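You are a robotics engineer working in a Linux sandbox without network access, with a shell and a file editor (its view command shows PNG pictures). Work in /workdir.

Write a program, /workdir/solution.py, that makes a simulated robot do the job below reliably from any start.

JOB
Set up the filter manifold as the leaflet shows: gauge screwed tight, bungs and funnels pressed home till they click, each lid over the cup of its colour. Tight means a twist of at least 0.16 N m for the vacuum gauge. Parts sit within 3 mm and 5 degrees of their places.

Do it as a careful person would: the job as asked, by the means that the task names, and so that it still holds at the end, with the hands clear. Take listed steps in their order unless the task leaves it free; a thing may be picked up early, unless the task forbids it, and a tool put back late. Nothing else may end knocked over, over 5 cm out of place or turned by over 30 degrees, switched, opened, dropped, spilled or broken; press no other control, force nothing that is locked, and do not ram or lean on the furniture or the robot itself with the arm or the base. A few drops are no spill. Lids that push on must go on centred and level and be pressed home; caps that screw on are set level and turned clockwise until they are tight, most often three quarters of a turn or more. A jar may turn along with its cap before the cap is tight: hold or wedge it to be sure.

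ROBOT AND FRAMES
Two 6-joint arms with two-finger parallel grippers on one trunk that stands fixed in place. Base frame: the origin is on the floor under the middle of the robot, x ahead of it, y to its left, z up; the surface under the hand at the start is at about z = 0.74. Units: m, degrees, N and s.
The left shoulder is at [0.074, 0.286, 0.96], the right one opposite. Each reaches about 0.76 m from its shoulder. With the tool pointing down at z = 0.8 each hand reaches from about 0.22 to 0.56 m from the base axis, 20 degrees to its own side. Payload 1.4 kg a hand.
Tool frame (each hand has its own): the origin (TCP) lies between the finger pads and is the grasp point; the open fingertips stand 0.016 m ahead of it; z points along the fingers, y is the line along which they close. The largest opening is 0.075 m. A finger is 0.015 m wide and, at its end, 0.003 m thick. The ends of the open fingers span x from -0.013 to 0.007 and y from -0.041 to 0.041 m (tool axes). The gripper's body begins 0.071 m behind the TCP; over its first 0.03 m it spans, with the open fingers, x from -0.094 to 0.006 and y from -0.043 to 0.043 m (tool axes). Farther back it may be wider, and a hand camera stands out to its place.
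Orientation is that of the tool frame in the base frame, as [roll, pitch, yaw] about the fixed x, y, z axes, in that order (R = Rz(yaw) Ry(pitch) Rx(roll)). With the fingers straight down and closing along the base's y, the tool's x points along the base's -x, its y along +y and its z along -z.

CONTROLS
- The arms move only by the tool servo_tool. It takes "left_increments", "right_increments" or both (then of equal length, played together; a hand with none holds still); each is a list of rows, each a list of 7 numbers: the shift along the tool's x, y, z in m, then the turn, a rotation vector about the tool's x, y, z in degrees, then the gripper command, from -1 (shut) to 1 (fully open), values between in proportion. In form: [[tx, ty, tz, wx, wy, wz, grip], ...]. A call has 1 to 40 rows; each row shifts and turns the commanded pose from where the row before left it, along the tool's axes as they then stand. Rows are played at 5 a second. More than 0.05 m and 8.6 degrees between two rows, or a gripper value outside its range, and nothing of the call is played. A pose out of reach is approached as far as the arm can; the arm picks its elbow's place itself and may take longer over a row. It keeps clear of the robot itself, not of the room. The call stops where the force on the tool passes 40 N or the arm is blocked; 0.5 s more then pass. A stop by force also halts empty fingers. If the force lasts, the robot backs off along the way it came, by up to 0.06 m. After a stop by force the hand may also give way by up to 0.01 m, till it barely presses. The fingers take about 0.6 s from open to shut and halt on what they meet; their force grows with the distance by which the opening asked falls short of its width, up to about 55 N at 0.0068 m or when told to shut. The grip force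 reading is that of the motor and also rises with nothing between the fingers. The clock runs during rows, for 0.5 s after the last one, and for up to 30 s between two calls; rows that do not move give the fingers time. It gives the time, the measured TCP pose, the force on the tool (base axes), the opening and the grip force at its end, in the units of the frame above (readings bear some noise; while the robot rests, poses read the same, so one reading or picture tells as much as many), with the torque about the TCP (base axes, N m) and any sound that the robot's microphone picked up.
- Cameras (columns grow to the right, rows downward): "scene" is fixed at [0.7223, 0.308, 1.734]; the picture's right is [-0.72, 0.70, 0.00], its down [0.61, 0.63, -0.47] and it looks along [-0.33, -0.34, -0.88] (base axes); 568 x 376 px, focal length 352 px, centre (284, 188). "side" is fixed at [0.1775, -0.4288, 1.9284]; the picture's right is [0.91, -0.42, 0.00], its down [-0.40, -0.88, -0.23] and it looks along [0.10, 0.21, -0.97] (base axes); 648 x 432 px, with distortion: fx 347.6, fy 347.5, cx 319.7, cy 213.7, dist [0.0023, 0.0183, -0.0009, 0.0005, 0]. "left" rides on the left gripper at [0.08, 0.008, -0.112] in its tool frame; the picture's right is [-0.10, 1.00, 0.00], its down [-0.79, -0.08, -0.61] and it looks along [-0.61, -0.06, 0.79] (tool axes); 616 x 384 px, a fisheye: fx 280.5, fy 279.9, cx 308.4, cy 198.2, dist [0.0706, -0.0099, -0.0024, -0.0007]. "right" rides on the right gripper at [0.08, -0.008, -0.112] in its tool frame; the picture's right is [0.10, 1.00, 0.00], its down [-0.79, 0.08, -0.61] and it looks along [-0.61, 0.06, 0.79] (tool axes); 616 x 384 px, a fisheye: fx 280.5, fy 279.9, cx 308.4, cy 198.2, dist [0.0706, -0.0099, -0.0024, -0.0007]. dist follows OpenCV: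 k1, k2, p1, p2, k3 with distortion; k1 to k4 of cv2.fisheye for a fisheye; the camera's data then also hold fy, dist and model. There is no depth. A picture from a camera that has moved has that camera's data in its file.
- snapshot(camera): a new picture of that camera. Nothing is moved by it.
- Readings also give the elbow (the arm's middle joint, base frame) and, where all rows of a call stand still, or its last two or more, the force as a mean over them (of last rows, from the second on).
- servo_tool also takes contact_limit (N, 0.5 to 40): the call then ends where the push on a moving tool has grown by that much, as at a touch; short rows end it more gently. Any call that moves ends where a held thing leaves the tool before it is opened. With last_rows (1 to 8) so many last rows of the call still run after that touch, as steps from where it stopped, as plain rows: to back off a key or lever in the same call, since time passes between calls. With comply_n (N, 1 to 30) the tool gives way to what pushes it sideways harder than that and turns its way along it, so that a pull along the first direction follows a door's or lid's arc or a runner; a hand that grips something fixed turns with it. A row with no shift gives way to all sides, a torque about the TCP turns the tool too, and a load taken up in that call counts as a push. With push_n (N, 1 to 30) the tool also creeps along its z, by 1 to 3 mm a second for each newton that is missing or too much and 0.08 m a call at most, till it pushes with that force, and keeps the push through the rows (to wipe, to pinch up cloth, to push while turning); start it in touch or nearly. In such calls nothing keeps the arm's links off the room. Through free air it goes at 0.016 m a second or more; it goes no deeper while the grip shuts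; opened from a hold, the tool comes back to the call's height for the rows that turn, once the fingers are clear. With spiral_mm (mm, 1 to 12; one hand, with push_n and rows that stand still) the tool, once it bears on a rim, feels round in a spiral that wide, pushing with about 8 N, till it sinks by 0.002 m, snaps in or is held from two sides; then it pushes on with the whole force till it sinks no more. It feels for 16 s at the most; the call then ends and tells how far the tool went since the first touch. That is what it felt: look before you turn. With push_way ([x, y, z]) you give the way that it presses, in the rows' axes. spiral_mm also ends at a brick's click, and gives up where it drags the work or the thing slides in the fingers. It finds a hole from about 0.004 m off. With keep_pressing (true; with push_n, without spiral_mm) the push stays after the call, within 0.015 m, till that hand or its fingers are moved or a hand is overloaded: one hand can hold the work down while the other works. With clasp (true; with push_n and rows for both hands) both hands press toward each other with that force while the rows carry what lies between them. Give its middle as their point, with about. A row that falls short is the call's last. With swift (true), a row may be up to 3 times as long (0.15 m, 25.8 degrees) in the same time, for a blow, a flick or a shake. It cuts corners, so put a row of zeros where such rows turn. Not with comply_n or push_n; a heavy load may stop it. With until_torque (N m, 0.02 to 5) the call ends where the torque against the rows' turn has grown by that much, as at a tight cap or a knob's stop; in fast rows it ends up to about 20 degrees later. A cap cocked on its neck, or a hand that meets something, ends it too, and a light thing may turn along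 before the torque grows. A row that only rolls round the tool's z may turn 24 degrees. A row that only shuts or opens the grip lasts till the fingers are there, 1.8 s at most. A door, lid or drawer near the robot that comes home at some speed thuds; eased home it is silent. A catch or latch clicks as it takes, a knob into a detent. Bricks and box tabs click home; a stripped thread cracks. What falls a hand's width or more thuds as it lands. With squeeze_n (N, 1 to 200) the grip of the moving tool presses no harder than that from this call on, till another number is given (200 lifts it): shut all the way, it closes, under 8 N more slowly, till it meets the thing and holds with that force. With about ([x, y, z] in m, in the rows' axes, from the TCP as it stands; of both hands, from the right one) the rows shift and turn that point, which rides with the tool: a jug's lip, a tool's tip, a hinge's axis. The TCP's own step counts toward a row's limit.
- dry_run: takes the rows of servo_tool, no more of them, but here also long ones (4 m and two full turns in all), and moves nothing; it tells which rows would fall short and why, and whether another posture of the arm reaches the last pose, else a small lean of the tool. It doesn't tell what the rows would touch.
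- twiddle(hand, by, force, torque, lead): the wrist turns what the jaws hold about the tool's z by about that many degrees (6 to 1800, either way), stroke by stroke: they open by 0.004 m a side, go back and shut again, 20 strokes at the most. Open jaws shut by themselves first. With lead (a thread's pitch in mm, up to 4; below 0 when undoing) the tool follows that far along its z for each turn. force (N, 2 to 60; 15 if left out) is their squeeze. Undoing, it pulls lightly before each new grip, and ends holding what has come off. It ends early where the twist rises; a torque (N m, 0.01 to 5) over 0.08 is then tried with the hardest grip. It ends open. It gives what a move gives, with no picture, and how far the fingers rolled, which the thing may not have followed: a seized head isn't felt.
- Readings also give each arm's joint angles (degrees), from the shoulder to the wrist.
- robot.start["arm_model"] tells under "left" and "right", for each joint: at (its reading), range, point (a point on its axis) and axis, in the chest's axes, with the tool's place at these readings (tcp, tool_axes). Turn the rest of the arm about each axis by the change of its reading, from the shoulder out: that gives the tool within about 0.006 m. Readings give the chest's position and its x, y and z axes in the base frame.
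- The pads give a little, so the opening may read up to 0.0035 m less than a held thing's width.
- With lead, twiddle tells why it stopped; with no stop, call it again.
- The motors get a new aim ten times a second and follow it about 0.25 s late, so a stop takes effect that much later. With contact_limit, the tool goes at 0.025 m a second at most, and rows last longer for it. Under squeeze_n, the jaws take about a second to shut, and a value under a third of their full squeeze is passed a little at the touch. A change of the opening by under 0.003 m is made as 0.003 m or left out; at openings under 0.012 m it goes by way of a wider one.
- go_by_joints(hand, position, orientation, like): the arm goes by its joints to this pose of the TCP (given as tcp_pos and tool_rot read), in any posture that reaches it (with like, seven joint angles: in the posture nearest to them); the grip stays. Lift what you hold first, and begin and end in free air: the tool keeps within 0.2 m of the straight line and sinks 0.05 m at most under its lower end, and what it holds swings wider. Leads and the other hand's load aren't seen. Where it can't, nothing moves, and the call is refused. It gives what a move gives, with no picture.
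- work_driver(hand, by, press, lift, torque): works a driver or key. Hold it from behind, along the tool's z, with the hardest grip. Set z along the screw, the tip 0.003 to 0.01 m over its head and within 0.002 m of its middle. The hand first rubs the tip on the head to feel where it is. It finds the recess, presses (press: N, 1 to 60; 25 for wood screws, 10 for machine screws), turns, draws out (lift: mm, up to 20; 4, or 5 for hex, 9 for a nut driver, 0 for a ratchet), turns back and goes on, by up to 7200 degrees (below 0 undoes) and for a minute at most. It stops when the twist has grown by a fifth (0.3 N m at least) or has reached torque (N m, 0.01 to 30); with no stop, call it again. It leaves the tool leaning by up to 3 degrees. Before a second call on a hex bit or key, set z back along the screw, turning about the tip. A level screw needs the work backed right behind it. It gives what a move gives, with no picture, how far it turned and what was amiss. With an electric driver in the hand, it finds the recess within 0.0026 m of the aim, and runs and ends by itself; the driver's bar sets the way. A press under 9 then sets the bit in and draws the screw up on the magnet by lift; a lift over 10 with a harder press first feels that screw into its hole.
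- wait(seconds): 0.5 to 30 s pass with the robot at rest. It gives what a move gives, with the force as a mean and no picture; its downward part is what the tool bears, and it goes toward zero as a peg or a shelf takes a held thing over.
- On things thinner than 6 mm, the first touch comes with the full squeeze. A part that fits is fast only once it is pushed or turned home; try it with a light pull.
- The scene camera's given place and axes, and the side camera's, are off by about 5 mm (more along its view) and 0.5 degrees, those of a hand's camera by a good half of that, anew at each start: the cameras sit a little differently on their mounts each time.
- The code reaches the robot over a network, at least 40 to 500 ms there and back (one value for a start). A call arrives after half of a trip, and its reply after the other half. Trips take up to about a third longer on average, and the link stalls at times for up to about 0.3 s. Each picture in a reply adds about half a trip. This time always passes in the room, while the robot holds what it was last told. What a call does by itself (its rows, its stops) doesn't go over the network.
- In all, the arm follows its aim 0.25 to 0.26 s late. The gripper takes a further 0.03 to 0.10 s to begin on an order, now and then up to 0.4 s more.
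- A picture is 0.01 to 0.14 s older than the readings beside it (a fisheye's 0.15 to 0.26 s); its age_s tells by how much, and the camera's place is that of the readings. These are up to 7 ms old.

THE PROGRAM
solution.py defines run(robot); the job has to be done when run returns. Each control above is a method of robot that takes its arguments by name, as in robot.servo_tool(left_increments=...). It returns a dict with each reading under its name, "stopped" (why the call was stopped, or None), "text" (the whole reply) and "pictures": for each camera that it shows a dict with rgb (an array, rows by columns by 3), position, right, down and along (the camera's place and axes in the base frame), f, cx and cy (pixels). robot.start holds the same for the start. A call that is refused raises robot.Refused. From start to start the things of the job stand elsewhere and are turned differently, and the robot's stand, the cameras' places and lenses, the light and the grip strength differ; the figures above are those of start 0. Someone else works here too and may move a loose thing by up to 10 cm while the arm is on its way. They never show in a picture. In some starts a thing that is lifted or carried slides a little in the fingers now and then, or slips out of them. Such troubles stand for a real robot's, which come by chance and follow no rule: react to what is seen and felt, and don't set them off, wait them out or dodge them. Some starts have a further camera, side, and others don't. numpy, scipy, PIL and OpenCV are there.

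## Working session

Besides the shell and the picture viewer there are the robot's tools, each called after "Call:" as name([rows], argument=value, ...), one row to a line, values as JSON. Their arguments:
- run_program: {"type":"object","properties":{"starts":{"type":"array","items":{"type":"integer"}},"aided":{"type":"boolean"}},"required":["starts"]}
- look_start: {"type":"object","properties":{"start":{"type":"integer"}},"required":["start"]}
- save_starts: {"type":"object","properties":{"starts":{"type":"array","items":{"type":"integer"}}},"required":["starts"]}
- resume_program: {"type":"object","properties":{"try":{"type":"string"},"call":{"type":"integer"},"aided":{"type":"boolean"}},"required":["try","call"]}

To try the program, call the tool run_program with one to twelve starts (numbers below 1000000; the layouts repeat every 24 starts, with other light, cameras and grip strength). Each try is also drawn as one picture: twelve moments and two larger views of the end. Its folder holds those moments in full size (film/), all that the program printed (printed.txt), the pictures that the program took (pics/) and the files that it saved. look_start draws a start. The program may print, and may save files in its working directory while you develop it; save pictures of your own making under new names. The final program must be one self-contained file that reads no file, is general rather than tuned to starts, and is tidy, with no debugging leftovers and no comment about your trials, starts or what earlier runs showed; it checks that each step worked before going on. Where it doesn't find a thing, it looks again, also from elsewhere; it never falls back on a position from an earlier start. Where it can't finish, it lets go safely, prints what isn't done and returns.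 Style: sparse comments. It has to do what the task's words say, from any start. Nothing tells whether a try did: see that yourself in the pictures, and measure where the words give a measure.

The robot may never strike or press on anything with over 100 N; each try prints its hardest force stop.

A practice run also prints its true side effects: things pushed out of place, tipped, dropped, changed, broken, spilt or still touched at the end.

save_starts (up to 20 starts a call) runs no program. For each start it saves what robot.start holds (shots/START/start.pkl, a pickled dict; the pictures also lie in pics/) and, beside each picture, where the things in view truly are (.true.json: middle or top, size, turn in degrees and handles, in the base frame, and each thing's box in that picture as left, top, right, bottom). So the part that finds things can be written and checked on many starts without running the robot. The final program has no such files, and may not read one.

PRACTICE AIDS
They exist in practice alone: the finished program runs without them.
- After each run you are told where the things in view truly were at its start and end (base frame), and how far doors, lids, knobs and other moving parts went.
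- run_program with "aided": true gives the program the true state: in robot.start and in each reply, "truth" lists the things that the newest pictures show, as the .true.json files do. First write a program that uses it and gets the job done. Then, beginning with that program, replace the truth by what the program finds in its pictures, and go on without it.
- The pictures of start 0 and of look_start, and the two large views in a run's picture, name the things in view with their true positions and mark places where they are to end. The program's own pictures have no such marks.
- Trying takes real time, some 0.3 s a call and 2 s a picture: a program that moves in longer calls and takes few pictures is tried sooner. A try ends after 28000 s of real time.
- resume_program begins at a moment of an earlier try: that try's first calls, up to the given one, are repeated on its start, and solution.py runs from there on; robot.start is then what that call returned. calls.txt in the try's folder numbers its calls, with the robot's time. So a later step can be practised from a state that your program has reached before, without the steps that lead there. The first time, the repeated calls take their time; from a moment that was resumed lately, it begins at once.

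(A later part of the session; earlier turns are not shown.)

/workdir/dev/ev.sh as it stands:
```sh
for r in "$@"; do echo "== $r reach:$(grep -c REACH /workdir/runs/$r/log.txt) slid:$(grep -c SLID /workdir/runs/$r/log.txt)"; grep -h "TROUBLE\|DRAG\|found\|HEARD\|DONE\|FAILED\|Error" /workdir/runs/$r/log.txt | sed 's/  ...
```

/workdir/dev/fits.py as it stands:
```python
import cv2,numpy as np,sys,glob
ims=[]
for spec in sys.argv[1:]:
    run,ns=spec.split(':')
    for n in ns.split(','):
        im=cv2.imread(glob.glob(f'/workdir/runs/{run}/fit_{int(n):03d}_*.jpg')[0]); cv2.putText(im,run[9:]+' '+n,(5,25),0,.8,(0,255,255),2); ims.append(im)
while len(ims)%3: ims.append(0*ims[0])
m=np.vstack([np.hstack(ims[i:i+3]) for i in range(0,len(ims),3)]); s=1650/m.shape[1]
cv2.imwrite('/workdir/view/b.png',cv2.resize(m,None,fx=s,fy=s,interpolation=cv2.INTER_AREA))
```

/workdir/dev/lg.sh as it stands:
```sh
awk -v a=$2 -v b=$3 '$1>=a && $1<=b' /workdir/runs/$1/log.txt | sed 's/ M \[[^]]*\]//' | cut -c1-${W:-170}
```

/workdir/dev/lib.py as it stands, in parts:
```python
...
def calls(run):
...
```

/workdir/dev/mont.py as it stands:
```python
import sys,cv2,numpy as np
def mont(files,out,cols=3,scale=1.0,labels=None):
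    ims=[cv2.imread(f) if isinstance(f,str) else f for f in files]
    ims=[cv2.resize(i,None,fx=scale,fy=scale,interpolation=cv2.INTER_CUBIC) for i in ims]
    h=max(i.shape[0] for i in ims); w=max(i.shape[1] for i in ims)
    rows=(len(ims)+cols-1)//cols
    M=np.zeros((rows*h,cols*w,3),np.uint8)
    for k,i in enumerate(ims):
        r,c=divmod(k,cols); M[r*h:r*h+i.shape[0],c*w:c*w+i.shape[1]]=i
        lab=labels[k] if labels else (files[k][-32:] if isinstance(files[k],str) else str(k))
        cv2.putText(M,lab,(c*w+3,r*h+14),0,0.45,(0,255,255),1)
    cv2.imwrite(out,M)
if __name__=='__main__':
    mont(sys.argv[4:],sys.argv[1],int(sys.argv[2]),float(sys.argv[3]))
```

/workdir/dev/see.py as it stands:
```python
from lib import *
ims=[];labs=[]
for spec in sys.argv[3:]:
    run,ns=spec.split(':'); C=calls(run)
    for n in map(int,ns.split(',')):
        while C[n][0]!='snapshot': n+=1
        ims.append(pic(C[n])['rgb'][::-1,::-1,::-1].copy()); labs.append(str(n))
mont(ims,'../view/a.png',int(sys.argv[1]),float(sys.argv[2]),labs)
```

Call:
run_program(starts=[144,145,146,147,148,149,150,151,152,153,154,155])

```text
start 144: the program ran to its end; ended at 897 s after 628 calls; force stops 0; side effects: none; picture: runs/041_start144/film.png
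truly, at the start (base frame, m): vacuum manifold middle [0.49, -0.291, 0.78], turned -90.0 degrees; filter support middle [0.44, -0.663, 0.768], turned 84.0 degrees; porous disc middle [0.669, -0.508, 0.745], turned -21.0 degrees; red funnel lid middle [0.27, -0.094, 0.754], turned 87.0 degrees; filter support middle [0.3, -0.707, 0.768], turned 155.0 degrees; porous disc middle [0.622, -0.39, 0.745], turned -45.0 degrees; green funnel lid middle [0.487, 0.159, 0.754], turned -76.0 degrees; filter support middle [0.596, -0.589, 0.768], turned 72.0 degrees; porous disc middle [0.399, -0.651, 0.745], turned 163.0 degrees; blue funnel lid middle [0.334, 0.107, 0.754], turned 166.0 degrees; rubber bung middle [0.564, -0.012, 0.754], turned -9.0 degrees; filter funnel middle [0.617, -0.285, 0.768], turned 69.0 degrees; rubber bung middle [0.286, 0.2, 0.754], turned -140.0 degrees; filter funnel middle [0.73, 0.115, 0.768], turned -15.0 degrees; rubber bung middle [0.368, -0.242, 0.754], turned -176.0 degrees; filter funnel middle [0.607, -0.169, 0.768], turned -127.0 degrees
truly, at the end (base frame, m): vacuum manifold middle [0.49, -0.291, 0.78], turned -90.0 degrees; filter support middle [0.491, -0.341, 0.836], turned 132.0 degrees; porous disc middle [0.49, -0.16, 0.864], turned 38.0 degrees; red funnel lid middle [0.49, -0.161, 0.938], turned 27.0 degrees; filter support middle [0.49, -0.25, 0.836], turned -146.0 degrees; porous disc middle [0.491, -0.34, 0.864], turned -93.0 degrees; green funnel lid middle [0.491, -0.25, 0.938], turned -112.0 degrees; filter support middle [0.49, -0.16, 0.836], turned 108.0 degrees; porous disc middle [0.49, -0.25, 0.864], turned -149.0 degrees; blue funnel lid middle [0.491, -0.34, 0.938], turned 106.0 degrees; rubber bung middle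 [0.49, -0.16, 0.818], turned -22.0 degrees; filter funnel middle [0.49, -0.16, 0.894], turned 120.0 degrees; rubber bung middle [0.49, -0.34, 0.818], turned 162.0 degrees; filter funnel middle [0.49, -0.25, 0.894], turned -95.0 degrees; rubber bung middle [0.49, -0.25, 0.818], turned 172.0 degrees; filter funnel middle [0.491, -0.341, 0.894], turned -96.0 degrees

start 145: the program ran to its end; ended at 1046 s after 678 calls; force stops 0; side effects: none; picture: runs/041_start145/film.png
truly, at the start (base frame, m): vacuum manifold middle [0.49, -0.191, 0.78], turned -90.0 degrees; filter support middle [0.324, -0.236, 0.768], turned -166.0 degrees; porous disc middle [0.374, -0.373, 0.745], turned 171.0 degrees; red funnel lid middle [0.276, -0.14, 0.754], turned -156.0 degrees; filter support middle [0.458, -0.655, 0.768], turned -56.0 degrees; porous disc middle [0.661, -0.641, 0.745], turned 174.0 degrees; green funnel lid middle [0.603, -0.061, 0.754], turned 147.0 degrees; filter support middle [0.315, -0.537, 0.768], turned -75.0 degrees; porous disc middle [0.608, -0.296, 0.745], turned 96.0 degrees; blue funnel lid middle [0.66, 0.237, 0.754], turned -94.0 degrees; rubber bung middle [0.278, -0.022, 0.754], turned -76.0 degrees; filter funnel middle [0.62, 0.082, 0.768], turned 26.0 degrees; rubber bung middle [0.438, 0.173, 0.754], turned -119.0 degrees; filter funnel middle [0.367, -0.126, 0.768], turned -94.0 degrees; rubber bung middle [0.34, 0.07, 0.754], turned -100.0 degrees; filter funnel middle [0.434, 0.086, 0.768], turned -113.0 degrees
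truly, at the end (base frame, m): vacuum manifold middle [0.49, -0.191, 0.78], turned -90.0 degrees; filter support middle [0.49, -0.24, 0.836], turned -167.0 degrees; porous disc middle [0.49, -0.24, 0.864], turned -152.0 degrees; red funnel lid middle [0.49, -0.061, 0.938], turned 156.0 degrees; filter support middle [0.49, -0.06, 0.836], turned 5.0 degrees; porous disc middle [0.49, -0.15, 0.864], turned 84.0 degrees; green funnel lid middle [0.49, -0.15, 0.938], turned 87.0 degrees; filter support middle [0.49, -0.15, 0.836], turned -16.0 degrees; porous disc middle [0.49, -0.061, 0.864], turned 146.0 degrees; blue funnel lid middle [0.49, -0.24, 0.938], turned -166.0 degrees; rubber bung middle [0.49, -0.24, 0.818], turned -112.0 degrees; filter funnel middle [0.49, -0.06, 0.894], turned 65.0 degrees; rubber bung middle [0.49, -0.06, 0.818], turned -131.0 degrees; filter funnel middle [0.49, -0.15, 0.894], turned -179.0 degrees; rubber bung middle [0.49, -0.15, 0.818], turned -123.0 degrees; filter funnel middle [0.49, -0.24, 0.894], turned -56.0 degrees

start 146: the program ran to its end; ended at 860 s after 570 calls; force stops 0; side effects: none; picture: runs/041_start146/film.png
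truly, at the start (base frame, m): vacuum manifold middle [0.395, -0.132, 0.78], turned -88.0 degrees; filter support middle [0.409, -0.373, 0.768], turned -50.0 degrees; porous disc middle [0.529, -0.152, 0.745], turned 49.0 degrees; red funnel lid middle [0.278, -0.133, 0.754], turned 78.0 degrees; filter support middle [0.37, -0.589, 0.768], turned 36.0 degrees; porous disc middle [0.294, -0.461, 0.745], turned 14.0 degrees; green funnel lid middle [0.567, 0.236, 0.754], turned 164.0 degrees; filter support middle [0.597, -0.431, 0.768], turned 68.0 degrees; porous disc middle [0.515, -0.295, 0.745], turned -76.0 degrees; blue funnel lid middle [0.346, 0.257, 0.754], turned -166.0 degrees; rubber bung middle [0.176, 0.078, 0.754], turned -158.0 degrees; filter funnel middle [0.448, 0.146, 0.768], turned -73.0 degrees; rubber bung middle [0.361, 0.13, 0.754], turned 32.0 degrees; filter funnel middle [0.261, 0.163, 0.768], turned -12.0 degrees; rubber bung middle [0.271, 0.057, 0.754], turned 18.0 degrees; filter funnel middle [0.441, 0.254, 0.768], turned -68.0 degrees
truly, at the end (base frame, m): vacuum manifold middle [0.395, -0.132, 0.78], turned -88.0 degrees; filter support middle [0.397, -0.182, 0.836], turned -14.0 degrees; porous disc middle [0.397, -0.182, 0.864], turned 12.0 degrees; red funnel lid middle [0.389, -0.002, 0.938], turned 127.0 degrees; filter support middle [0.39, -0.002, 0.836], turned 133.0 degrees; porous disc middle [0.394, -0.091, 0.864], turned 98.0 degrees; green funnel lid middle [0.393, -0.091, 0.938], turned 128.0 degrees; filter support middle [0.394, -0.092, 0.836], turned 115.0 degrees; porous disc middle [0.39, -0.002, 0.864], turned -28.0 degrees; blue funnel lid middle [0.397, -0.182, 0.938], turned 159.0 degrees; rubber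 bung middle [0.397, -0.182, 0.818], turned -97.0 degrees; filter funnel middle [0.394, -0.092, 0.894], turned -155.0 degrees; rubber bung middle [0.39, -0.002, 0.818], turned 22.0 degrees; filter funnel middle [0.397, -0.182, 0.894], turned -147.0 degrees; rubber bung middle [0.393, -0.092, 0.818], turned -6.0 degrees; filter funnel middle [0.39, -0.002, 0.894], turned -143.0 degrees

start 147: the program ran to its end; ended at 877 s after 574 calls; force stops 0; side effects: none; picture: runs/041_start147/film.png
truly, at the start (base frame, m): vacuum manifold middle [0.494, -0.078, 0.78], turned -83.0 degrees; filter support middle [0.374, -0.483, 0.768], turned 133.0 degrees; porous disc middle [0.359, -0.386, 0.745], turned 37.0 degrees; red funnel lid middle [0.295, 0.289, 0.754], turned -18.0 degrees; filter support middle [0.696, -0.381, 0.768], turned -100.0 degrees; porous disc middle [0.616, -0.258, 0.745], turned -19.0 degrees; green funnel lid middle [0.361, -0.062, 0.754], turned 92.0 degrees; filter support middle [0.623, -0.292, 0.768], turned 154.0 degrees; porous disc middle [0.646, -0.61, 0.745], turned 139.0 degrees; blue funnel lid middle [0.663, 0.242, 0.754], turned 4.0 degrees; rubber bung middle [0.421, 0.263, 0.754], turned -53.0 degrees; filter funnel middle [0.572, 0.304, 0.768], turned 15.0 degrees; rubber bung middle [0.437, 0.192, 0.754], turned 56.0 degrees; filter funnel middle [0.547, 0.193, 0.777], turned -87.0 degrees; rubber bung middle [0.276, 0.017, 0.754], turned 175.0 degrees; filter funnel middle [0.337, 0.145, 0.768], turned -79.0 degrees
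truly, at the end (base frame, m): vacuum manifold middle [0.494, -0.078, 0.78], turned -83.0 degrees; filter support middle [0.477, 0.051, 0.836], turned -156.0 degrees; porous disc middle [0.477, 0.051, 0.864], turned 81.0 degrees; red funnel lid middle [0.477, 0.052, 0.938], turned 6.0 degrees; filter support middle [0.488, -0.038, 0.836], turned -50.0 degrees; porous disc middle [0.5, -0.127, 0.864], turned -5.0 degrees; green funnel lid middle [0.488, -0.038, 0.938], turned 116.0 degrees; filter support middle [0.5, -0.127, 0.836], turned 178.0 degrees; porous disc middle [0.488, -0.038, 0.864], turned -174.0 degrees; blue funnel lid middle [0.5, -0.127, 0.938], turned -45.0 degrees; rubber bung middle [0.488, -0.038, 0.818], turned -89.0 degrees; filter funnel middle [0.477, 0.051, 0.894], turned 73.0 degrees; rubber bung middle [0.477, 0.051, 0.818], turned 33.0 degrees; filter funnel middle [0.5, -0.127, 0.894], turned -123.0 degrees; rubber bung middle [0.5, -0.127, 0.818], turned 102.0 degrees; filter funnel middle [0.488, -0.038, 0.894], turned -156.0 degrees

start 148: the program ran to its end; ended at 874 s after 589 calls; force stops 0; side effects: none; picture: runs/041_start148/film.png
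truly, at the start (base frame, m): vacuum manifold middle [0.423, -0.244, 0.78], turned -90.0 degrees; filter support middle [0.34, -0.582, 0.768], turned 6.0 degrees; porous disc middle [0.358, -0.49, 0.745], turned 51.0 degrees; red funnel lid middle [0.23, 0.15, 0.754], turned 69.0 degrees; filter support middle [0.464, -0.637, 0.759], turned -50.0 degrees; porous disc middle [0.563, -0.427, 0.745], turned -173.0 degrees; green funnel lid middle [0.238, -0.107, 0.754], turned -145.0 degrees; filter support middle [0.637, -0.638, 0.768], turned -60.0 degrees; porous disc middle [0.568, -0.508, 0.745], turned -108.0 degrees; blue funnel lid middle [0.411, 0.078, 0.754], turned 35.0 degrees; rubber bung middle [0.581, 0.116, 0.754], turned -78.0 degrees; filter funnel middle [0.28, -0.283, 0.768], turned 55.0 degrees; rubber bung middle [0.407, 0.18, 0.754], turned -47.0 degrees; filter funnel middle [0.251, 0.052, 0.768], turned -104.0 degrees; rubber bung middle [0.335, 0.205, 0.754], turned -26.0 degrees; filter funnel middle [0.554, -0.194, 0.768], turned -97.0 degrees
truly, at the end (base frame, m): vacuum manifold middle [0.422, -0.245, 0.78], turned -90.0 degrees; filter support middle [0.422, -0.204, 0.836], turned 66.0 degrees; porous disc middle [0.422, -0.294, 0.864], turned 86.0 degrees; red funnel lid middle [0.423, -0.115, 0.938], turned -160.0 degrees; filter support middle [0.423, -0.114, 0.836], turned 52.0 degrees; porous disc middle [0.422, -0.204, 0.864], turned -157.0 degrees; green funnel lid middle [0.422, -0.204, 0.938], turned 108.0 degrees; filter support middle [0.422, -0.294, 0.836], turned -37.0 degrees; porous disc middle [0.423, -0.115, 0.864], turned -55.0 degrees; blue funnel lid middle [0.422, -0.294, 0.938], turned -14.0 degrees; rubber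 bung middle [0.423, -0.114, 0.818], turned -101.0 degrees; filter funnel middle [0.422, -0.294, 0.894], turned -169.0 degrees; rubber bung middle [0.422, -0.294, 0.818], turned -95.0 degrees; filter funnel middle [0.422, -0.204, 0.894], turned 179.0 degrees; rubber bung middle [0.422, -0.204, 0.818], turned -74.0 degrees; filter funnel middle [0.423, -0.114, 0.894], turned 131.0 degrees

start 149: the program ran to its end; ended at 1314 s after 722 calls; force stops 0; side effects: none; picture: runs/041_start149/film.png
truly, at the start (base frame, m): vacuum manifold middle [0.362, -0.206, 0.78], turned 121.0 degrees; filter support middle [0.442, -0.491, 0.768], turned -34.0 degrees; porous disc middle [0.584, -0.264, 0.745], turned -29.0 degrees; red funnel lid middle [0.395, 0.064, 0.754], turned 79.0 degrees; filter support middle [0.738, -0.486, 0.768], turned -38.0 degrees; porous disc middle [0.602, -0.347, 0.745], turned 67.0 degrees; green funnel lid middle [0.629, 0.215, 0.754], turned 54.0 degrees; filter support middle [0.568, -0.685, 0.768], turned 143.0 degrees; porous disc middle [0.446, -0.576, 0.745], turned -84.0 degrees; blue funnel lid middle [0.48, 0.149, 0.754], turned 98.0 degrees; rubber bung middle [0.47, 0.319, 0.754], turned -31.0 degrees; filter funnel middle [0.594, -0.171, 0.768], turned 117.0 degrees; rubber bung middle [0.301, 0.151, 0.754], turned -26.0 degrees; filter funnel middle [0.571, -0.041, 0.768], turned -82.0 degrees; rubber bung middle [0.537, 0.065, 0.754], turned 70.0 degrees; filter funnel middle [0.736, 0.148, 0.768], turned -168.0 degrees
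truly, at the end (base frame, m): vacuum manifold middle [0.363, -0.206, 0.78], turned 121.0 degrees; filter support middle [0.338, -0.163, 0.836], turned 13.0 degrees; porous disc middle [0.337, -0.163, 0.864], turned -66.0 degrees; red funnel lid middle [0.43, -0.317, 0.938], turned 31.0 degrees; filter support middle [0.43, -0.317, 0.836], turned -13.0 degrees; porous disc middle [0.43, -0.317, 0.864], turned -46.0 degrees; green funnel lid middle [0.384, -0.24, 0.938], turned 8.0 degrees; filter support middle [0.384, -0.241, 0.836], turned -157.0 degrees; porous disc middle [0.384, -0.24, 0.864], turned -37.0 degrees; blue funnel lid middle [0.337, -0.163, 0.938], turned 72.0 degrees; rubber bung middle [0.384, -0.24, 0.818], turned -106.0 degrees; filter funnel middle [0.43, -0.317, 0.894], turned -124.0 degrees; rubber bung middle [0.43, -0.317, 0.818], turned -146.0 degrees; filter funnel middle [0.338, -0.163, 0.894], turned 48.0 degrees; rubber bung middle [0.337, -0.163, 0.818], turned 44.0 degrees; filter funnel middle [0.384, -0.241, 0.894], turned -118.0 degrees

start 150: the program ran to its end; ended at 1084 s after 669 calls; force stops 0; side effects: none; picture: runs/041_start150/film.png
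truly, at the start (base frame, m): vacuum manifold middle [0.49, -0.141, 0.78], turned -90.0 degrees; filter support middle [0.293, -0.39, 0.768], turned -119.0 degrees; porous disc middle [0.336, -0.305, 0.745], turned -139.0 degrees; red funnel lid middle [0.324, -0.07, 0.754], turned -177.0 degrees; filter support middle [0.68, -0.487, 0.768], turned -68.0 degrees; porous disc middle [0.616, -0.202, 0.745], turned 153.0 degrees; green funnel lid middle [0.417, 0.188, 0.754], turned -76.0 degrees; filter support middle [0.593, -0.652, 0.768], turned -99.0 degrees; porous disc middle [0.399, -0.512, 0.745], turned -66.0 degrees; blue funnel lid middle [0.547, 0.319, 0.754], turned 35.0 degrees; rubber bung middle [0.642, 0.362, 0.754], turned 108.0 degrees; filter funnel middle [0.605, -0.117, 0.768], turned 26.0 degrees; rubber bung middle [0.351, 0.07, 0.754], turned -121.0 degrees; filter funnel middle [0.315, 0.178, 0.768], turned 71.0 degrees; rubber bung middle [0.413, 0.297, 0.754], turned -19.0 degrees; filter funnel middle [0.671, 0.174, 0.768], turned 126.0 degrees
truly, at the end (base frame, m): vacuum manifold middle [0.49, -0.141, 0.78], turned -90.0 degrees; filter support middle [0.49, -0.19, 0.836], turned -60.0 degrees; porous disc middle [0.49, -0.1, 0.864], turned -116.0 degrees; red funnel lid middle [0.491, -0.01, 0.938], turned 171.0 degrees; filter support middle [0.49, -0.01, 0.836], turned -21.0 degrees; porous disc middle [0.49, -0.01, 0.864], turned -171.0 degrees; green funnel lid middle [0.49, -0.1, 0.938], turned -100.0 degrees; filter support middle [0.49, -0.1, 0.836], turned -40.0 degrees; porous disc middle [0.49, -0.191, 0.864], turned -16.0 degrees; blue funnel lid middle [0.491, -0.191, 0.938], turned -13.0 degrees; rubber bung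 middle [0.49, -0.01, 0.818], turned 60.0 degrees; filter funnel middle [0.49, -0.01, 0.894], turned 81.0 degrees; rubber bung middle [0.49, -0.19, 0.818], turned -156.0 degrees; filter funnel middle [0.49, -0.19, 0.894], turned -85.0 degrees; rubber bung middle [0.49, -0.1, 0.818], turned -66.0 degrees; filter funnel middle [0.49, -0.1, 0.894], turned -83.0 degrees

start 151: the program ran to its end; ended at 1166 s after 757 calls; force stops 1, the hardest at 42 N; side effects: none; picture: runs/041_start151/film.png
truly, at the start (base frame, m): vacuum manifold middle [0.49, -0.191, 0.78], turned -90.0 degrees; filter support middle [0.319, -0.321, 0.768], turned 87.0 degrees; porous disc middle [0.598, -0.289, 0.745], turned -73.0 degrees; red funnel lid middle [0.298, -0.027, 0.754], turned 57.0 degrees; filter support middle [0.349, -0.474, 0.768], turned -128.0 degrees; porous disc middle [0.42, -0.577, 0.745], turned 65.0 degrees; green funnel lid middle [0.414, 0.053, 0.754], turned 43.0 degrees; filter support middle [0.554, -0.634, 0.768], turned 3.0 degrees; porous disc middle [0.404, -0.661, 0.745], turned 79.0 degrees; blue funnel lid middle [0.329, 0.231, 0.754], turned 124.0 degrees; rubber bung middle [0.413, 0.159, 0.754], turned 54.0 degrees; filter funnel middle [0.628, -0.179, 0.768], turned -3.0 degrees; rubber bung middle [0.286, -0.173, 0.754], turned 177.0 degrees; filter funnel middle [0.627, 0.178, 0.768], turned -136.0 degrees; rubber bung middle [0.485, 0.189, 0.754], turned -13.0 degrees; filter funnel middle [0.308, 0.079, 0.768], turned 178.0 degrees
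truly, at the end (base frame, m): vacuum manifold middle [0.564, -0.226, 0.78], turned -114.0 degrees; filter support middle [0.543, -0.271, 0.836], turned 75.0 degrees; porous disc middle [0.617, -0.107, 0.864], turned -138.0 degrees; red funnel lid middle [0.617, -0.108, 0.938], turned 9.0 degrees; filter support middle [0.58, -0.189, 0.836], turned -112.0 degrees; porous disc middle [0.542, -0.271, 0.864], turned 91.0 degrees; green funnel lid middle [0.58, -0.189, 0.938], turned 7.0 degrees; filter support middle [0.617, -0.107, 0.836], turned 24.0 degrees; porous disc middle [0.58, -0.189, 0.864], turned 131.0 degrees; blue funnel lid middle [0.542, -0.271, 0.938], turned 64.0 degrees; rubber bung middle [0.543, -0.271, 0.818], turned -4.0 degrees; filter funnel middle [0.543, -0.271, 0.894], turned 4.0 degrees; rubber bung middle [0.58, -0.189, 0.818], turned 130.0 degrees; filter funnel middle [0.58, -0.189, 0.894], turned -18.0 degrees; rubber bung middle [0.617, -0.107, 0.818], turned -65.0 degrees; filter funnel middle [0.617, -0.107, 0.894], turned 134.0 degrees

start 152: the program ran to its end; ended at 1052 s after 660 calls; force stops 0; side effects: none; picture: runs/041_start152/film.png
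truly, at the start (base frame, m): vacuum manifold middle [0.426, -0.149, 0.78], turned -87.0 degrees; filter support middle [0.55, -0.053, 0.768], turned -83.0 degrees; porous disc middle [0.379, -0.388, 0.745], turned 33.0 degrees; red funnel lid middle [0.26, 0.246, 0.754], turned 102.0 degrees; filter support middle [0.633, -0.568, 0.768], turned 173.0 degrees; porous disc middle [0.322, -0.563, 0.745], turned 146.0 degrees; green funnel lid middle [0.696, 0.183, 0.754], turned -78.0 degrees; filter support middle [0.54, -0.386, 0.768], turned 73.0 degrees; porous disc middle [0.309, -0.429, 0.745], turned -64.0 degrees; blue funnel lid middle [0.442, 0.267, 0.754], turned 170.0 degrees; rubber bung middle [0.255, -0.092, 0.754], turned 45.0 degrees; filter funnel middle [0.258, -0.2, 0.768], turned -117.0 degrees; rubber bung middle [0.355, 0.197, 0.754], turned -107.0 degrees; filter funnel middle [0.541, 0.13, 0.768], turned 91.0 degrees; rubber bung middle [0.376, 0.353, 0.754], turned -161.0 degrees; filter funnel middle [0.538, 0.321, 0.768], turned 169.0 degrees
truly, at the end (base frame, m): vacuum manifold middle [0.426, -0.149, 0.78], turned -88.0 degrees; filter support middle [0.425, -0.109, 0.836], turned -82.0 degrees; porous disc middle [0.425, -0.109, 0.864], turned 72.0 degrees; red funnel lid middle [0.421, -0.019, 0.938], turned -42.0 degrees; filter support middle [0.421, -0.019, 0.836], turned -126.0 degrees; porous disc middle [0.428, -0.198, 0.864], turned -155.0 degrees; green funnel lid middle [0.425, -0.109, 0.938], turned -101.0 degrees; filter support middle [0.428, -0.199, 0.836], turned 98.0 degrees; porous disc middle [0.42, -0.019, 0.864], turned -3.0 degrees; blue funnel lid middle [0.429, -0.199, 0.938], turned 121.0 degrees; rubber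 bung middle [0.424, -0.109, 0.818], turned 8.0 degrees; filter funnel middle [0.425, -0.109, 0.894], turned -166.0 degrees; rubber bung middle [0.42, -0.019, 0.818], turned -142.0 degrees; filter funnel middle [0.421, -0.019, 0.894], turned 128.0 degrees; rubber bung middle [0.428, -0.199, 0.818], turned 140.0 degrees; filter funnel middle [0.428, -0.199, 0.894], turned 178.0 degrees

start 153: the program ran to its end; ended at 1234 s after 598 calls; force stops 0; side effects: none; picture: runs/041_start153/film.png
truly, at the start (base frame, m): vacuum manifold middle [0.474, -0.176, 0.78], turned 113.0 degrees; filter support middle [0.446, -0.686, 0.768], turned 120.0 degrees; porous disc middle [0.273, -0.239, 0.745], turned 170.0 degrees; red funnel lid middle [0.638, 0.084, 0.754], turned -16.0 degrees; filter support middle [0.25, -0.515, 0.768], turned -73.0 degrees; porous disc middle [0.581, -0.658, 0.745], turned 67.0 degrees; green funnel lid middle [0.349, 0.149, 0.754], turned -74.0 degrees; filter support middle [0.592, -0.49, 0.768], turned 178.0 degrees; porous disc middle [0.287, -0.366, 0.745], turned -97.0 degrees; blue funnel lid middle [0.33, 0.243, 0.754], turned -154.0 degrees; rubber bung middle [0.24, 0.16, 0.754], turned 152.0 degrees; filter funnel middle [0.531, 0.068, 0.768], turned -157.0 degrees; rubber bung middle [0.469, 0.192, 0.754], turned -78.0 degrees; filter funnel middle [0.276, -0.087, 0.768], turned 33.0 degrees; rubber bung middle [0.397, 0.055, 0.754], turned 149.0 degrees; filter funnel middle [0.551, 0.273, 0.768], turned -123.0 degrees
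truly, at the end (base frame, m): vacuum manifold middle [0.474, -0.176, 0.78], turned 113.0 degrees; filter support middle [0.455, -0.131, 0.836], turned -168.0 degrees; porous disc middle [0.455, -0.13, 0.864], turned 134.0 degrees; red funnel lid middle [0.524, -0.297, 0.938], turned -124.0 degrees; filter support middle [0.49, -0.214, 0.836], turned 11.0 degrees; porous disc middle [0.49, -0.214, 0.864], turned 102.0 degrees; green funnel lid middle [0.489, -0.214, 0.938], turned -122.0 degrees; filter support middle [0.524, -0.297, 0.836], turned -158.0 degrees; porous disc middle [0.524, -0.297, 0.864], turned -48.0 degrees; blue funnel lid middle [0.455, -0.13, 0.938], turned 169.0 degrees; rubber bung middle [0.524, -0.297, 0.818], turned 71.0 degrees; filter funnel middle [0.455, -0.131, 0.894], turned -152.0 degrees; rubber bung middle [0.489, -0.214, 0.818], turned -114.0 degrees; filter funnel middle [0.524, -0.297, 0.894], turned -95.0 degrees; rubber bung middle [0.455, -0.131, 0.818], turned 126.0 degrees; filter funnel middle [0.49, -0.214, 0.894], turned -167.0 degrees

start 154: the program ran to its end; ended at 966 s after 608 calls; force stops 0; side effects: none; picture: runs/041_start154/film.png
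truly, at the start (base frame, m): vacuum manifold middle [0.433, -0.127, 0.78], turned -92.0 degrees; filter support middle [0.273, -0.207, 0.768], turned 132.0 degrees; porous disc middle [0.291, -0.102, 0.745], turned 124.0 degrees; red funnel lid middle [0.309, -0.024, 0.754], turned 95.0 degrees; filter support middle [0.562, -0.279, 0.768], turned 143.0 degrees; porous disc middle [0.588, -0.421, 0.745], turned 164.0 degrees; green funnel lid middle [0.237, 0.071, 0.754], turned -119.0 degrees; filter support middle [0.307, -0.55, 0.768], turned 13.0 degrees; porous disc middle [0.267, -0.401, 0.745], turned -138.0 degrees; blue funnel lid middle [0.627, 0.054, 0.754], turned 94.0 degrees; rubber bung middle [0.323, 0.116, 0.754], turned 132.0 degrees; filter funnel middle [0.226, 0.321, 0.768], turned -179.0 degrees; rubber bung middle [0.271, 0.239, 0.754], turned 36.0 degrees; filter funnel middle [0.491, 0.16, 0.768], turned -4.0 degrees; rubber bung middle [0.404, 0.242, 0.754], turned 48.0 degrees; filter funnel middle [0.587, 0.275, 0.768], turned -147.0 degrees
truly, at the end (base frame, m): vacuum manifold middle [0.433, -0.127, 0.78], turned -92.0 degrees; filter support middle [0.431, -0.176, 0.836], turned 97.0 degrees; porous disc middle [0.438, 0.003, 0.864], turned 60.0 degrees; red funnel lid middle [0.438, 0.003, 0.938], turned 83.0 degrees; filter support middle [0.434, -0.086, 0.836], turned 168.0 degrees; porous disc middle [0.434, -0.087, 0.864], turned -162.0 degrees; green funnel lid middle [0.435, -0.087, 0.938], turned -67.0 degrees; filter support middle [0.438, 0.003, 0.836], turned 49.0 degrees; porous disc middle [0.431, -0.176, 0.864], turned -54.0 degrees; blue funnel lid middle [0.431, -0.177, 0.938], turned 69.0 degrees; rubber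 bung middle [0.434, -0.086, 0.818], turned 96.0 degrees; filter funnel middle [0.438, 0.003, 0.894], turned 139.0 degrees; rubber bung middle [0.438, 0.004, 0.818], turned -1.0 degrees; filter funnel middle [0.434, -0.086, 0.894], turned -168.0 degrees; rubber bung middle [0.431, -0.176, 0.818], turned 9.0 degrees; filter funnel middle [0.431, -0.176, 0.894], turned -157.0 degrees

start 155: the program ran to its end; ended at 922 s after 628 calls; force stops 0; side effects: none; picture: runs/041_start155/film.png
truly, at the start (base frame, m): vacuum manifold middle [0.456, -0.331, 0.78], turned -87.0 degrees; filter support middle [0.292, -0.572, 0.768], turned 140.0 degrees; porous disc middle [0.278, -0.65, 0.745], turned -93.0 degrees; red funnel lid middle [0.284, -0.257, 0.754], turned 168.0 degrees; filter support middle [0.388, -0.609, 0.768], turned 19.0 degrees; porous disc middle [0.271, -0.356, 0.745], turned -62.0 degrees; green funnel lid middle [0.558, 0.018, 0.754], turned 119.0 degrees; filter support middle [0.395, -0.702, 0.768], turned -163.0 degrees; porous disc middle [0.567, -0.526, 0.745], turned 53.0 degrees; blue funnel lid middle [0.432, 0.05, 0.754], turned -93.0 degrees; rubber bung middle [0.323, -0.083, 0.754], turned 143.0 degrees; filter funnel middle [0.419, -0.066, 0.768], turned -86.0 degrees; rubber bung middle [0.257, -0.001, 0.754], turned 30.0 degrees; filter funnel middle [0.697, 0.015, 0.768], turned 179.0 degrees; rubber bung middle [0.244, 0.068, 0.754], turned -119.0 degrees; filter funnel middle [0.343, 0.089, 0.768], turned 92.0 degrees
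truly, at the end (base frame, m): vacuum manifold middle [0.456, -0.331, 0.78], turned -87.0 degrees; filter support middle [0.458, -0.381, 0.836], turned 177.0 degrees; porous disc middle [0.457, -0.381, 0.864], turned -43.0 degrees; red funnel lid middle [0.449, -0.202, 0.938], turned 84.0 degrees; filter support middle [0.454, -0.291, 0.836], turned 70.0 degrees; green funnel lid middle [0.453, -0.291, 0.938], turned 82.0 degrees; filter support middle [0.449, -0.201, 0.836], turned -104.0 degrees; porous disc middle [0.449, -0.201, 0.864], turned 65.0 degrees; blue funnel lid middle [0.457, -0.38, 0.938], turned -92.0 degrees; rubber bung middle [0.458, -0.381, 0.818], turned 94.0 degrees; filter funnel middle [0.458, -0.381, 0.894], turned 169.0 degrees; rubber bung middle [0.454, -0.291, 0.818], turned -43.0 degrees; filter funnel middle [0.454, -0.291, 0.894], turned 154.0 degrees; rubber bung middle [0.449, -0.201, 0.818], turned 179.0 degrees; filter funnel middle [0.449, -0.201, 0.894], turned 105.0 degrees; vacuum gauge middle [0.462, -0.456, 0.816], turned -135.0 degrees
```

```bash
cd /workdir/dev && N=14 sh ev.sh $(cd ../runs; ls -d 041*) | cut -c1-160; cat ../runs/041*/printed.txt | head
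```

```text
== 041_start144 reach:0 slid:0
628 897 DONE cpu 62 []
== 041_start145 reach:0 slid:1
122 257 TROUBLE something nearby has moved
128 266  found  funnel at 533.2 97.1 767.7 tilt 90 {}
354 576 DRAG  disc at 660.5 -650.0 745.0 tilt 0 -43.2 25.2 -0.0
372 604  found  disc at 628.9 -631.0 745.0 tilt 0 {}
401 644   HEARD thud
412 658 TROUBLE a disc is not at its place
422 672  found  disc at 569.9 -164.4 745.0 tilt 0 {}
678 1046 DONE cpu 76 []
== 041_start146 reach:0 slid:2
570 860 DONE cpu 71 []
== 041_start147 reach:0 slid:0
574 877 DONE cpu 58 []
== 041_start148 reach:0 slid:3
589 874 DONE cpu 67 []
== 041_start149 reach:0 slid:4
587 1088 TROUBLE the hand is held up
722 1313 DONE cpu 80 []
== 041_start150 reach:0 slid:3
49 98 TROUBLE a funnel is not where it was
55 106  found  funnel at 648.4 -70.4 767.7 tilt 90 {}
493 812 TROUBLE a funnel has moved
497 819 TROUBLE a funnel has moved
669 1083 DONE cpu 83 []
== 041_start151 reach:1 slid:4
455 732 TROUBLE  6 (left hand): the held thing left the tool
461 740  found  funnel at 333.3 -62.3 767.7 tilt 90 {}
500 792 TROUBLE  28 (left hand): the force on the tool passed its limit at 42 N (the readings are from after t
514 818 TROUBLE a funnel is not where it was
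520 830  found  funnel at 249.4 -123.6 767.7 tilt 90 {}
531 847 TROUBLE the manifold is not where it was
545 869  found {}
754 1158 TROUBLE the manifold is not where it was
757 1166 DONE cpu 85 []
== 041_start152 reach:1 slid:2
536 857 TROUBLE a lid is not where it was
542 864  found green lid at 709.9 186.5 754.0 tilt 0 {}
547 871 TROUBLE a lid is not where it was
553 878  found green lid at 758.7 158.0 754.0 tilt 0 {}
605 961 DRAG green lid at 758.7 158.0 754.0 tilt 0 -31.1 39.1 -0.0
611 975 TROUBLE a lid has moved
612 977 DRAG green lid at 758.9 175.8 754.0 tilt 0 -49.2 8.7 -0.0
629 1004  found green lid at 721.5 173.3 754.0 tilt 0 {}
660 1052 DONE cpu 71 []
== 041_start153 reach:0 slid:1
598 1233 DONE cpu 66 []
== 041_start154 reach:0 slid:2
608 966 DONE cpu 60 []
== 041_start155 reach:0 slid:5
478 711 DRAG  funnel at 701.5 16.0 767.7 tilt 90 -45.2 21.4 -0.0
496 742  found  funnel at 664.2 41.0 767.7 tilt 90 {}
516 776 TROUBLE a funnel has moved
628 922 DONE cpu 68 []
```

```bash
cd /workdir/dev && export OMP_NUM_THREADS=1 OPENBLAS_NUM_THREADS=1; W=260 sh lg.sh 041_start151 440 548 | cut -c1-260; python - <<'E'
from lib import *
C=calls('041_start151')
for n in range(494,512):
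    c=C[n]; r=c[2]; print(n,c[0],len(c[1].get('left_increments',c[1].get('right_increments',[]))),r.get('left_tcp_pos'),r.get('left_tool_rot'),r.get('left_ft_force'),r.get('left_finger_gap'),r.get('heard'),(r.get('stopped') or '')[:60])
E
python see.py 4 0.66 041_start151:456,461,470,490,496,501,514,520
```

```text
440 711   press 2.5 p 280.2 -142.5 770.7 F [0.8, -1.5, 0.7] gap 53.6  above -88.0
441 713   press 2.5 p 280.3 -142.0 766.6 F [-0.9, 3.3, 4.2] gap 53.6  above -92.1
442 714   press 2.5 p 280.6 -141.8 766.5 F [-1.3, 1.5, 4.5] gap 53.6  above -92.2
444 717 CARRY left  funnel at 364.2 -76.6 767.7 tilt 90 pitch 30 roll 89 cost 0.3 -> ('funnel', 0) pitch 60 roll 100 cost 1.0 grip (55.5, 45, 0, 0, 0) cpu 54
446 722   refit funnel -0.3 2.6 1.9 q 0.75
448 724   refit funnel 0.2 0.1 1.1 q 0.77
451 728   settle 3 left 0.1 -0.5 -1.7
452 728   refit funnel 1.4 0.7 1.6 q 0.72
453 730   shut p 346.9 -84.7 768.8 F [0.9, -0.2, 0.2] gap 54.3 
455 732 TROUBLE stopped in row 6 (left hand): the held thing left the tool; the commanded pose is now the measured one p 346.1 -83.6 838.6 F [-0.7, 1.9, -2.7] gap 31.2 
455 732   withdraw p 346.1 -83.6 838.6 F [-0.7, 1.9, -2.7] gap 31.2 
457 735 SEARCH {('funnel', None): 1}
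461 740  found  funnel at 333.3 -62.3 767.7 tilt 90 {}
461 740 CARRY left  funnel at 333.3 -62.3 767.7 tilt 90 pitch 22 roll 82 cost 0.4 -> ('funnel', 0) pitch 72 roll 104 cost 1.5 grip (55.5, 30, 0, 0, 0.1) cpu 58
463 746   refit funnel -0.9 0.9 1.0 q 0.80
465 748   refit funnel 0.3 0.0 1.5 q 0.76
469 752   refit funnel -0.1 -0.1 1.2 q 0.79
470 753   shut p 329.7 -62.6 769.0 F [3.6, -5.5, -0.4] gap 54.6 
474 759   sight -0.6 0.0 -0.1 q 0.77 
476 761   sight -1.0 -0.3 0.5 q 0.66 
479 765   press 3.5 p 484.9 -59.0 902.2 F [-1.1, 1.6, 2.9] gap 54.6  above 4.9
480 766   press 3.5 p 484.7 -58.6 902.0 F [-1.0, 2.4, 3.5] gap 54.6  above 4.8
482 768   sight -1.4 -10.9 -2.3 q 0.54 
487 774   press 3.5 p 485.8 -66.5 904.5 F [-6.2, 5.1, 3.2] gap 54.6  above 10.1
489 775   sight -1.3 -10.9 -2.5 q 0.52 
496 783   settle 7 left 0.3 -1.7 0.5
497 784   press 3.5 p 484.4 -72.5 904.4 F [-4.6, 5.8, 3.4] gap 54.1  above 10.2
499 786   SLID 0.4 -0.2 -1.4 turn 10.2
499 786   sight -0.3 -9.5 -3.5 q 0.54 
500 792 TROUBLE stopped in row 28 (left hand): the force on the tool passed its limit at 42 N (the readings are from after the stop); the commanded pose is now the measured one p 547.9 -89.9 836.2 F [-1.0, 1.7, 7.0] gap 53.8 
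504 799   SLID 0.8 -0.3 1.1 turn 13.3
507 804   press 2.5 p 421.6 177.9 774.9 F [-0.1, 0.2, 1.0] gap 53.8  above -79.2
508 805   press 2.5 p 421.2 177.7 770.5 F [-0.9, 0.5, 1.0] gap 53.8  above -83.6
509 807   press 2.5 p 421.0 177.7 769.1 F [-1.3, 0.6, 5.1] gap 53.8  above -85.0
511 810 CARRY right  funnel at 280.8 -123.4 767.7 tilt 90 pitch 48 roll -63 cost 0.7 -> ('funnel', 0) pitch 42 roll -84 cost 0.6 grip (55.5, 30, 0, 0, 0.1) cpu 61
514 818   refit funnel -14.8 -7.5 1.1 q 0.21
514 818 TROUBLE a funnel is not where it was p 281.9 -132.8 839.0 F [0.5, 0.9, 0.7] gap 69.4 
514 818   withdraw p 281.9 -132.8 839.0 F [0.5, 0.9, 0.7] gap 69.4 
516 822 SEARCH {('funnel', None): 1}
520 830  found  funnel at 249.4 -123.6 767.7 tilt 90 {}
520 830 CARRY right  funnel at 302.7 81.0 767.7 tilt 90 pitch 12 roll 53 cost 0.6 -> ('funnel', 0) pitch 78 roll 6 cost 1.7 grip (55.5, 4, 0, 0, 1) cpu 67
522 835   refit funnel -0.8 0.4 2.1 q 0.82
524 838   refit funnel -1.4 1.1 1.6 q 0.73
526 839   refit funnel 0.2 -0.1 1.8 q 0.70
527 841   shut p 276.7 83.2 768.0 F [-2.9, -4.0, 0.6] gap 54.9 
531 847 TROUBLE the manifold is not where it was p 487.9 -57.8 903.0 F [-1.0, 0.3, 1.4] gap 54.9 
538 858   press 2.5 p 278.0 115.7 768.4 F [-4.1, -3.8, 0.1] gap 54.9  above -83.0
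539 860   press 2.5 p 277.3 116.1 767.6 F [-4.1, -4.6, 2.8] gap 54.9  above -83.8
541 864 SEARCH {}
545 869  found {}
547 873   inspect ('disc', 0) True 0.0 0.0 0.0 tilt 0.1 q 0.75 true 
494 servo_tool 2 [0.4841, -0.0745, 0.9137] [-174.8, -73.6, -113.4] [5.9, 5.4, -0.4] 0.0543 None 
495 servo_tool 2 [0.4853, -0.0754, 0.9153] [-174.0, -73.0, -114.1] [-7.2, 6.0, 1.1] 0.0541 None 
496 servo_tool 2 [0.4856, -0.0751, 0.9145] [-174.7, -73.0, -113.4] [-7.7, 5.0, 2.0] 0.0541 None 
497 servo_tool 4 [0.4845, -0.074, 0.9126] [-174.7, -74.9, -113.7] [-4.6, 5.8, 3.4] 0.0541 None 
498 servo_tool 2 [0.4865, -0.073, 0.9151] [-171.9, -71.5, -115.6] [-4.3, 0.7, 0.5] 0.0541 None 
499 snapshot 0 None None None None None 
500 servo_tool 40 [0.5465, -0.0913, 0.8445] [-102.5, 87.7, 148.4] [-1.0, 1.7, 7.0] 0.0538 None stopped in row 28 (left hand): the force on the tool passed 
501 servo_tool 2 [0.5467, -0.0911, 0.8456] [-101.6, 87.6, 149.3] [-0.4, 0.4, 6.5] 0.0538 None 
502 servo_tool 4 [0.5497, -0.0919, 0.8795] [100.1, 86.6, -8.1] [6.2, -3.3, -2.9] 0.0538 None 
503 servo_tool 17 [0.4287, 0.1684, 0.8365] [-178.9, 10.8, 151.2] [2.4, -0.5, -1.7] 0.0538 None 
504 snapshot 0 None None None None None 
505 servo_tool 7 [0.4256, 0.1711, 0.7793] [-179.3, -2.9, 150.5] [-4.2, 1.4, 0.4] 0.0538 None 
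506 servo_tool 2 [0.4264, 0.1715, 0.7781] [-179.2, -3.2, 150.1] [-4.3, 2.2, 0.1] 0.0538 None 
507 servo_tool 4 [0.4259, 0.1717, 0.7748] [-179.2, -3.5, 150.1] [-0.1, 0.2, 1.0] 0.0538 None 
508 servo_tool 4 [0.4255, 0.1715, 0.7704] [-179.2, -3.6, 150.1] [-0.9, 0.5, 1.0] 0.0538 None 
509 servo_tool 4 [0.4253, 0.1715, 0.769] [-179.2, -3.6, 150.1] [-1.3, 0.6, 5.1] 0.0538 None 
510 servo_tool 2 [0.4249, 0.1716, 0.7699] [-179.2, -3.6, 150.1] [-0.2, 0.8, 0.8] 0.0676 None 
511 servo_tool 6 [0.4242, 0.1728, 0.8335] [-179.1, -3.8, 150.2] [-0.3, 0.2, -1.1] 0.0676 None 
```

View /workdir/view/a.png

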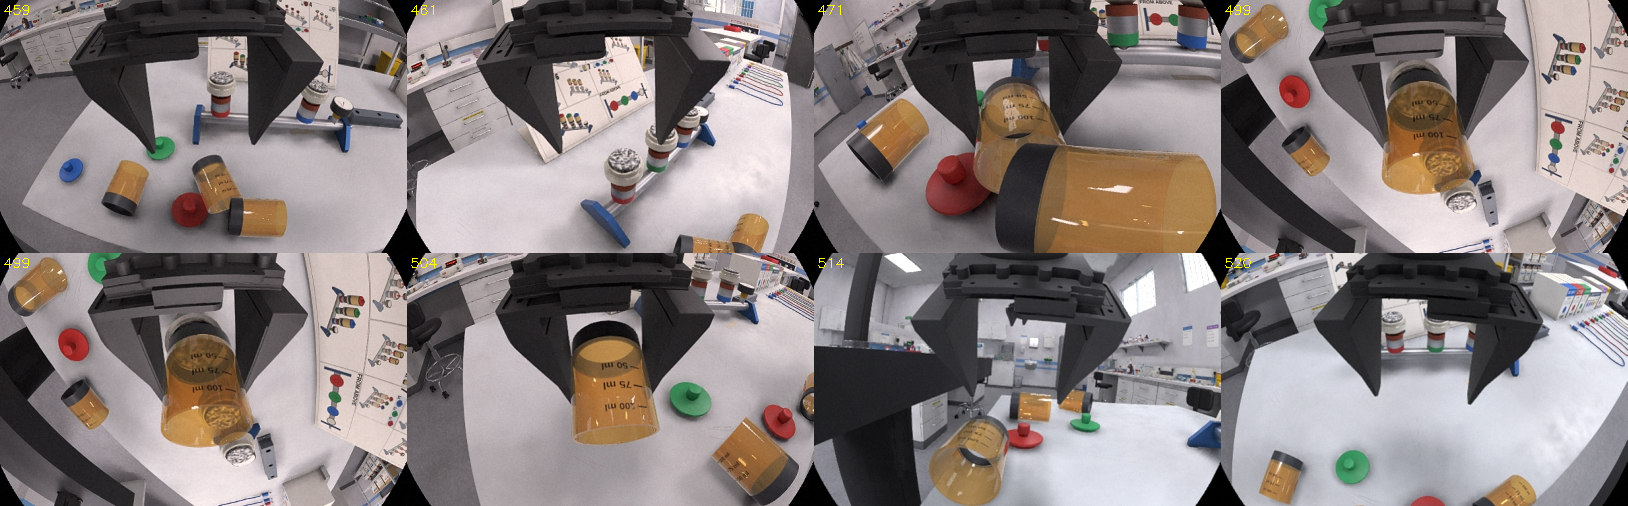

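```bash
cd /workdir/dev && export OMP_NUM_THREADS=1 OPENBLAS_NUM_THREADS=1; sed -n '/^def limits/,$p' ../src/a_geom.py; grep -n "LIMITS\|RANGE" ../src/a_geom.py | head -3; python - <<'E'
from lib import *
C=calls('041_start151')
for n in (473,475,478,480,481,486,488,496,497,498,500): print(n,C[n][2]['left_joint angles'] if 'left_joint angles' in C[n][2] else [k for k in C[n][2]])
rows=np.array(C[500][1]['left_increments']); print(rows[::4].round(3))
E
python fits.py 041_start151:474,476,482
```

```text
def limits(zero):
    """The joints' range: both the true angles and their readings have to keep to it."""
    return LOW + np.maximum(zero, 0), HIGH + np.minimum(zero, 0)


def shoulder(hand):
    return np.array([0.06, 0.3 * SIDE[hand], 0.96])


def chain(hand, q):
    """Tool pose, then a point on each joint's axis and these axes."""
    s = SIDE[hand]
    base = turn(2, -s * q[..., 0])
    out, across = base[..., 0], base[..., 1]
    slope = q[..., 1] + q[..., 2] - 90
    upper, fore = np.radians(q[..., 1, None]), np.radians(slope[..., None]) - FORE_BEND
    wrist = base @ turn(1, slope + q[..., 3])
    R = wrist @ turn(2, s * (q[..., 4] - 90)) @ turn(0, -s * q[..., 5]) @ turn(1, 90)
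    p1 = shoulder(hand) + 0.02 * out
    p2 = p1 + UPPER * (np.sin(upper) * out + np.cos(upper) * Z)
    p3 = p2 + FORE * (np.cos(fore) * out - np.sin(fore) * Z)
    p4 = p3 + WRIST * wrist[..., 0]
    points = np.stack([p1 - 0.02 * out, p1, p2, p3, p4, p4], -2)
    axes = np.stack([-s * base[..., 2], across, across, across, s * wrist[..., 2], -s * R[..., 2]], -2)
    return p4 + R @ TCP_OFFSET, R, points, axes


def ik(hand, p, R, zero=0.0):
    """Joint angles and their margin to the limits in degrees (below 0: out of reach)."""
    s = SIDE[hand]
    w = p - R @ TCP_OFFSET - shoulder(hand)
    yaw = np.arctan2(w[..., 1], w[..., 0])
    across = np.cos(yaw)[..., None] * R[..., 1, :] - np.sin(yaw)[..., None] * R[..., 0, :]
    pitch = np.arctan2(-R[..., 2, 2], np.cos(yaw) * R[..., 0, 2] + np.sin(yaw) * R[..., 1, 2])
    pitch = np.where(pitch < -np.pi / 2, pitch + 2 * np.pi, pitch)
    r = np.hypot(w[..., 0], w[..., 1]) - 0.02 - WRIST * np.cos(pitch)
    z = w[..., 2] + WRIST * np.sin(pitch)
    stretch = (r * r + z * z - UPPER ** 2 - FORE ** 2) / (2 * UPPER * FORE)
    bend = np.arccos(np.clip(stretch, -1, 1))
    lean = np.arctan2(r, z) - np.arctan2(FORE * np.sin(bend), UPPER + FORE * np.cos(bend))
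    elbow = bend + FORE_BEND
    q = np.degrees(np.stack([-s * yaw, lean, elbow, pitch - lean - elbow + np.pi / 2,
                             np.pi / 2 + s * np.arcsin(np.clip(across[..., 2], -1, 1)),
                             -s * np.arctan2(across[..., 0], across[..., 1])], -1))
    low, high = limits(zero)
    margin = np.minimum(np.minimum(q - low, high - q).min(-1), np.degrees(bend) / 2 - 4)
    return q, np.where(stretch > 1, 100 * (1 - stretch), margin)
473 [22.1, 63.3, 0.0, 53.2, 49.2, 17.9, 102.9]
475 [22.4, 63.9, 0.0, 57.2, 43.5, 17.5, 105.1]
478 [22.4, 65.3, 0.0, 56.3, 43.9, 17.2, 103.9]
480 [22.3, 66.3, 0.0, 56.9, 41.4, 15.5, 103.8]
481 [22.4, 65.2, 0.0, 56.0, 44.6, 18.3, 104.1]
486 [23.1, 66.1, 0.0, 55.5, 42.0, 17.2, 106.2]
488 [23.4, 64.8, 0.0, 57.2, 40.3, 18.5, 107.0]
496 [23.8, 65.6, 0.0, 56.3, 39.2, 17.9, 108.2]
497 [23.8, 65.9, 0.0, 57.5, 36.8, 16.0, 109.1]
498 [23.6, 64.8, 0.0, 56.7, 39.7, 19.4, 107.2]
500 [23.4, 83.7, 0.0, 41.0, -28.0, 4.3, -4.4]
[[-0.001  0.001 -0.001  1.391  4.551  6.203 -1.   ]
 [-0.003  0.002  0.001  0.367  0.083  7.8   -1.   ]
 [-0.004  0.004  0.001  0.373 -0.07   7.799 -1.   ]
 [-0.004  0.006  0.001  0.319 -0.213  7.798 -1.   ]
 [-0.003  0.007  0.001  0.213 -0.325  7.797 -1.   ]
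 [-0.002  0.007  0.001  0.069 -0.388  7.795 -1.   ]
 [-0.001  0.007  0.001 -0.09  -0.388  7.792 -1.   ]
 [-0.001  0.006  0.    -0.238 -0.325  7.789 -1.   ]
 [-0.001  0.006  0.    -0.351 -0.207  7.784 -1.   ]
 [-0.002  0.007 -0.    -0.408 -0.052  7.78  -1.   ]]
```

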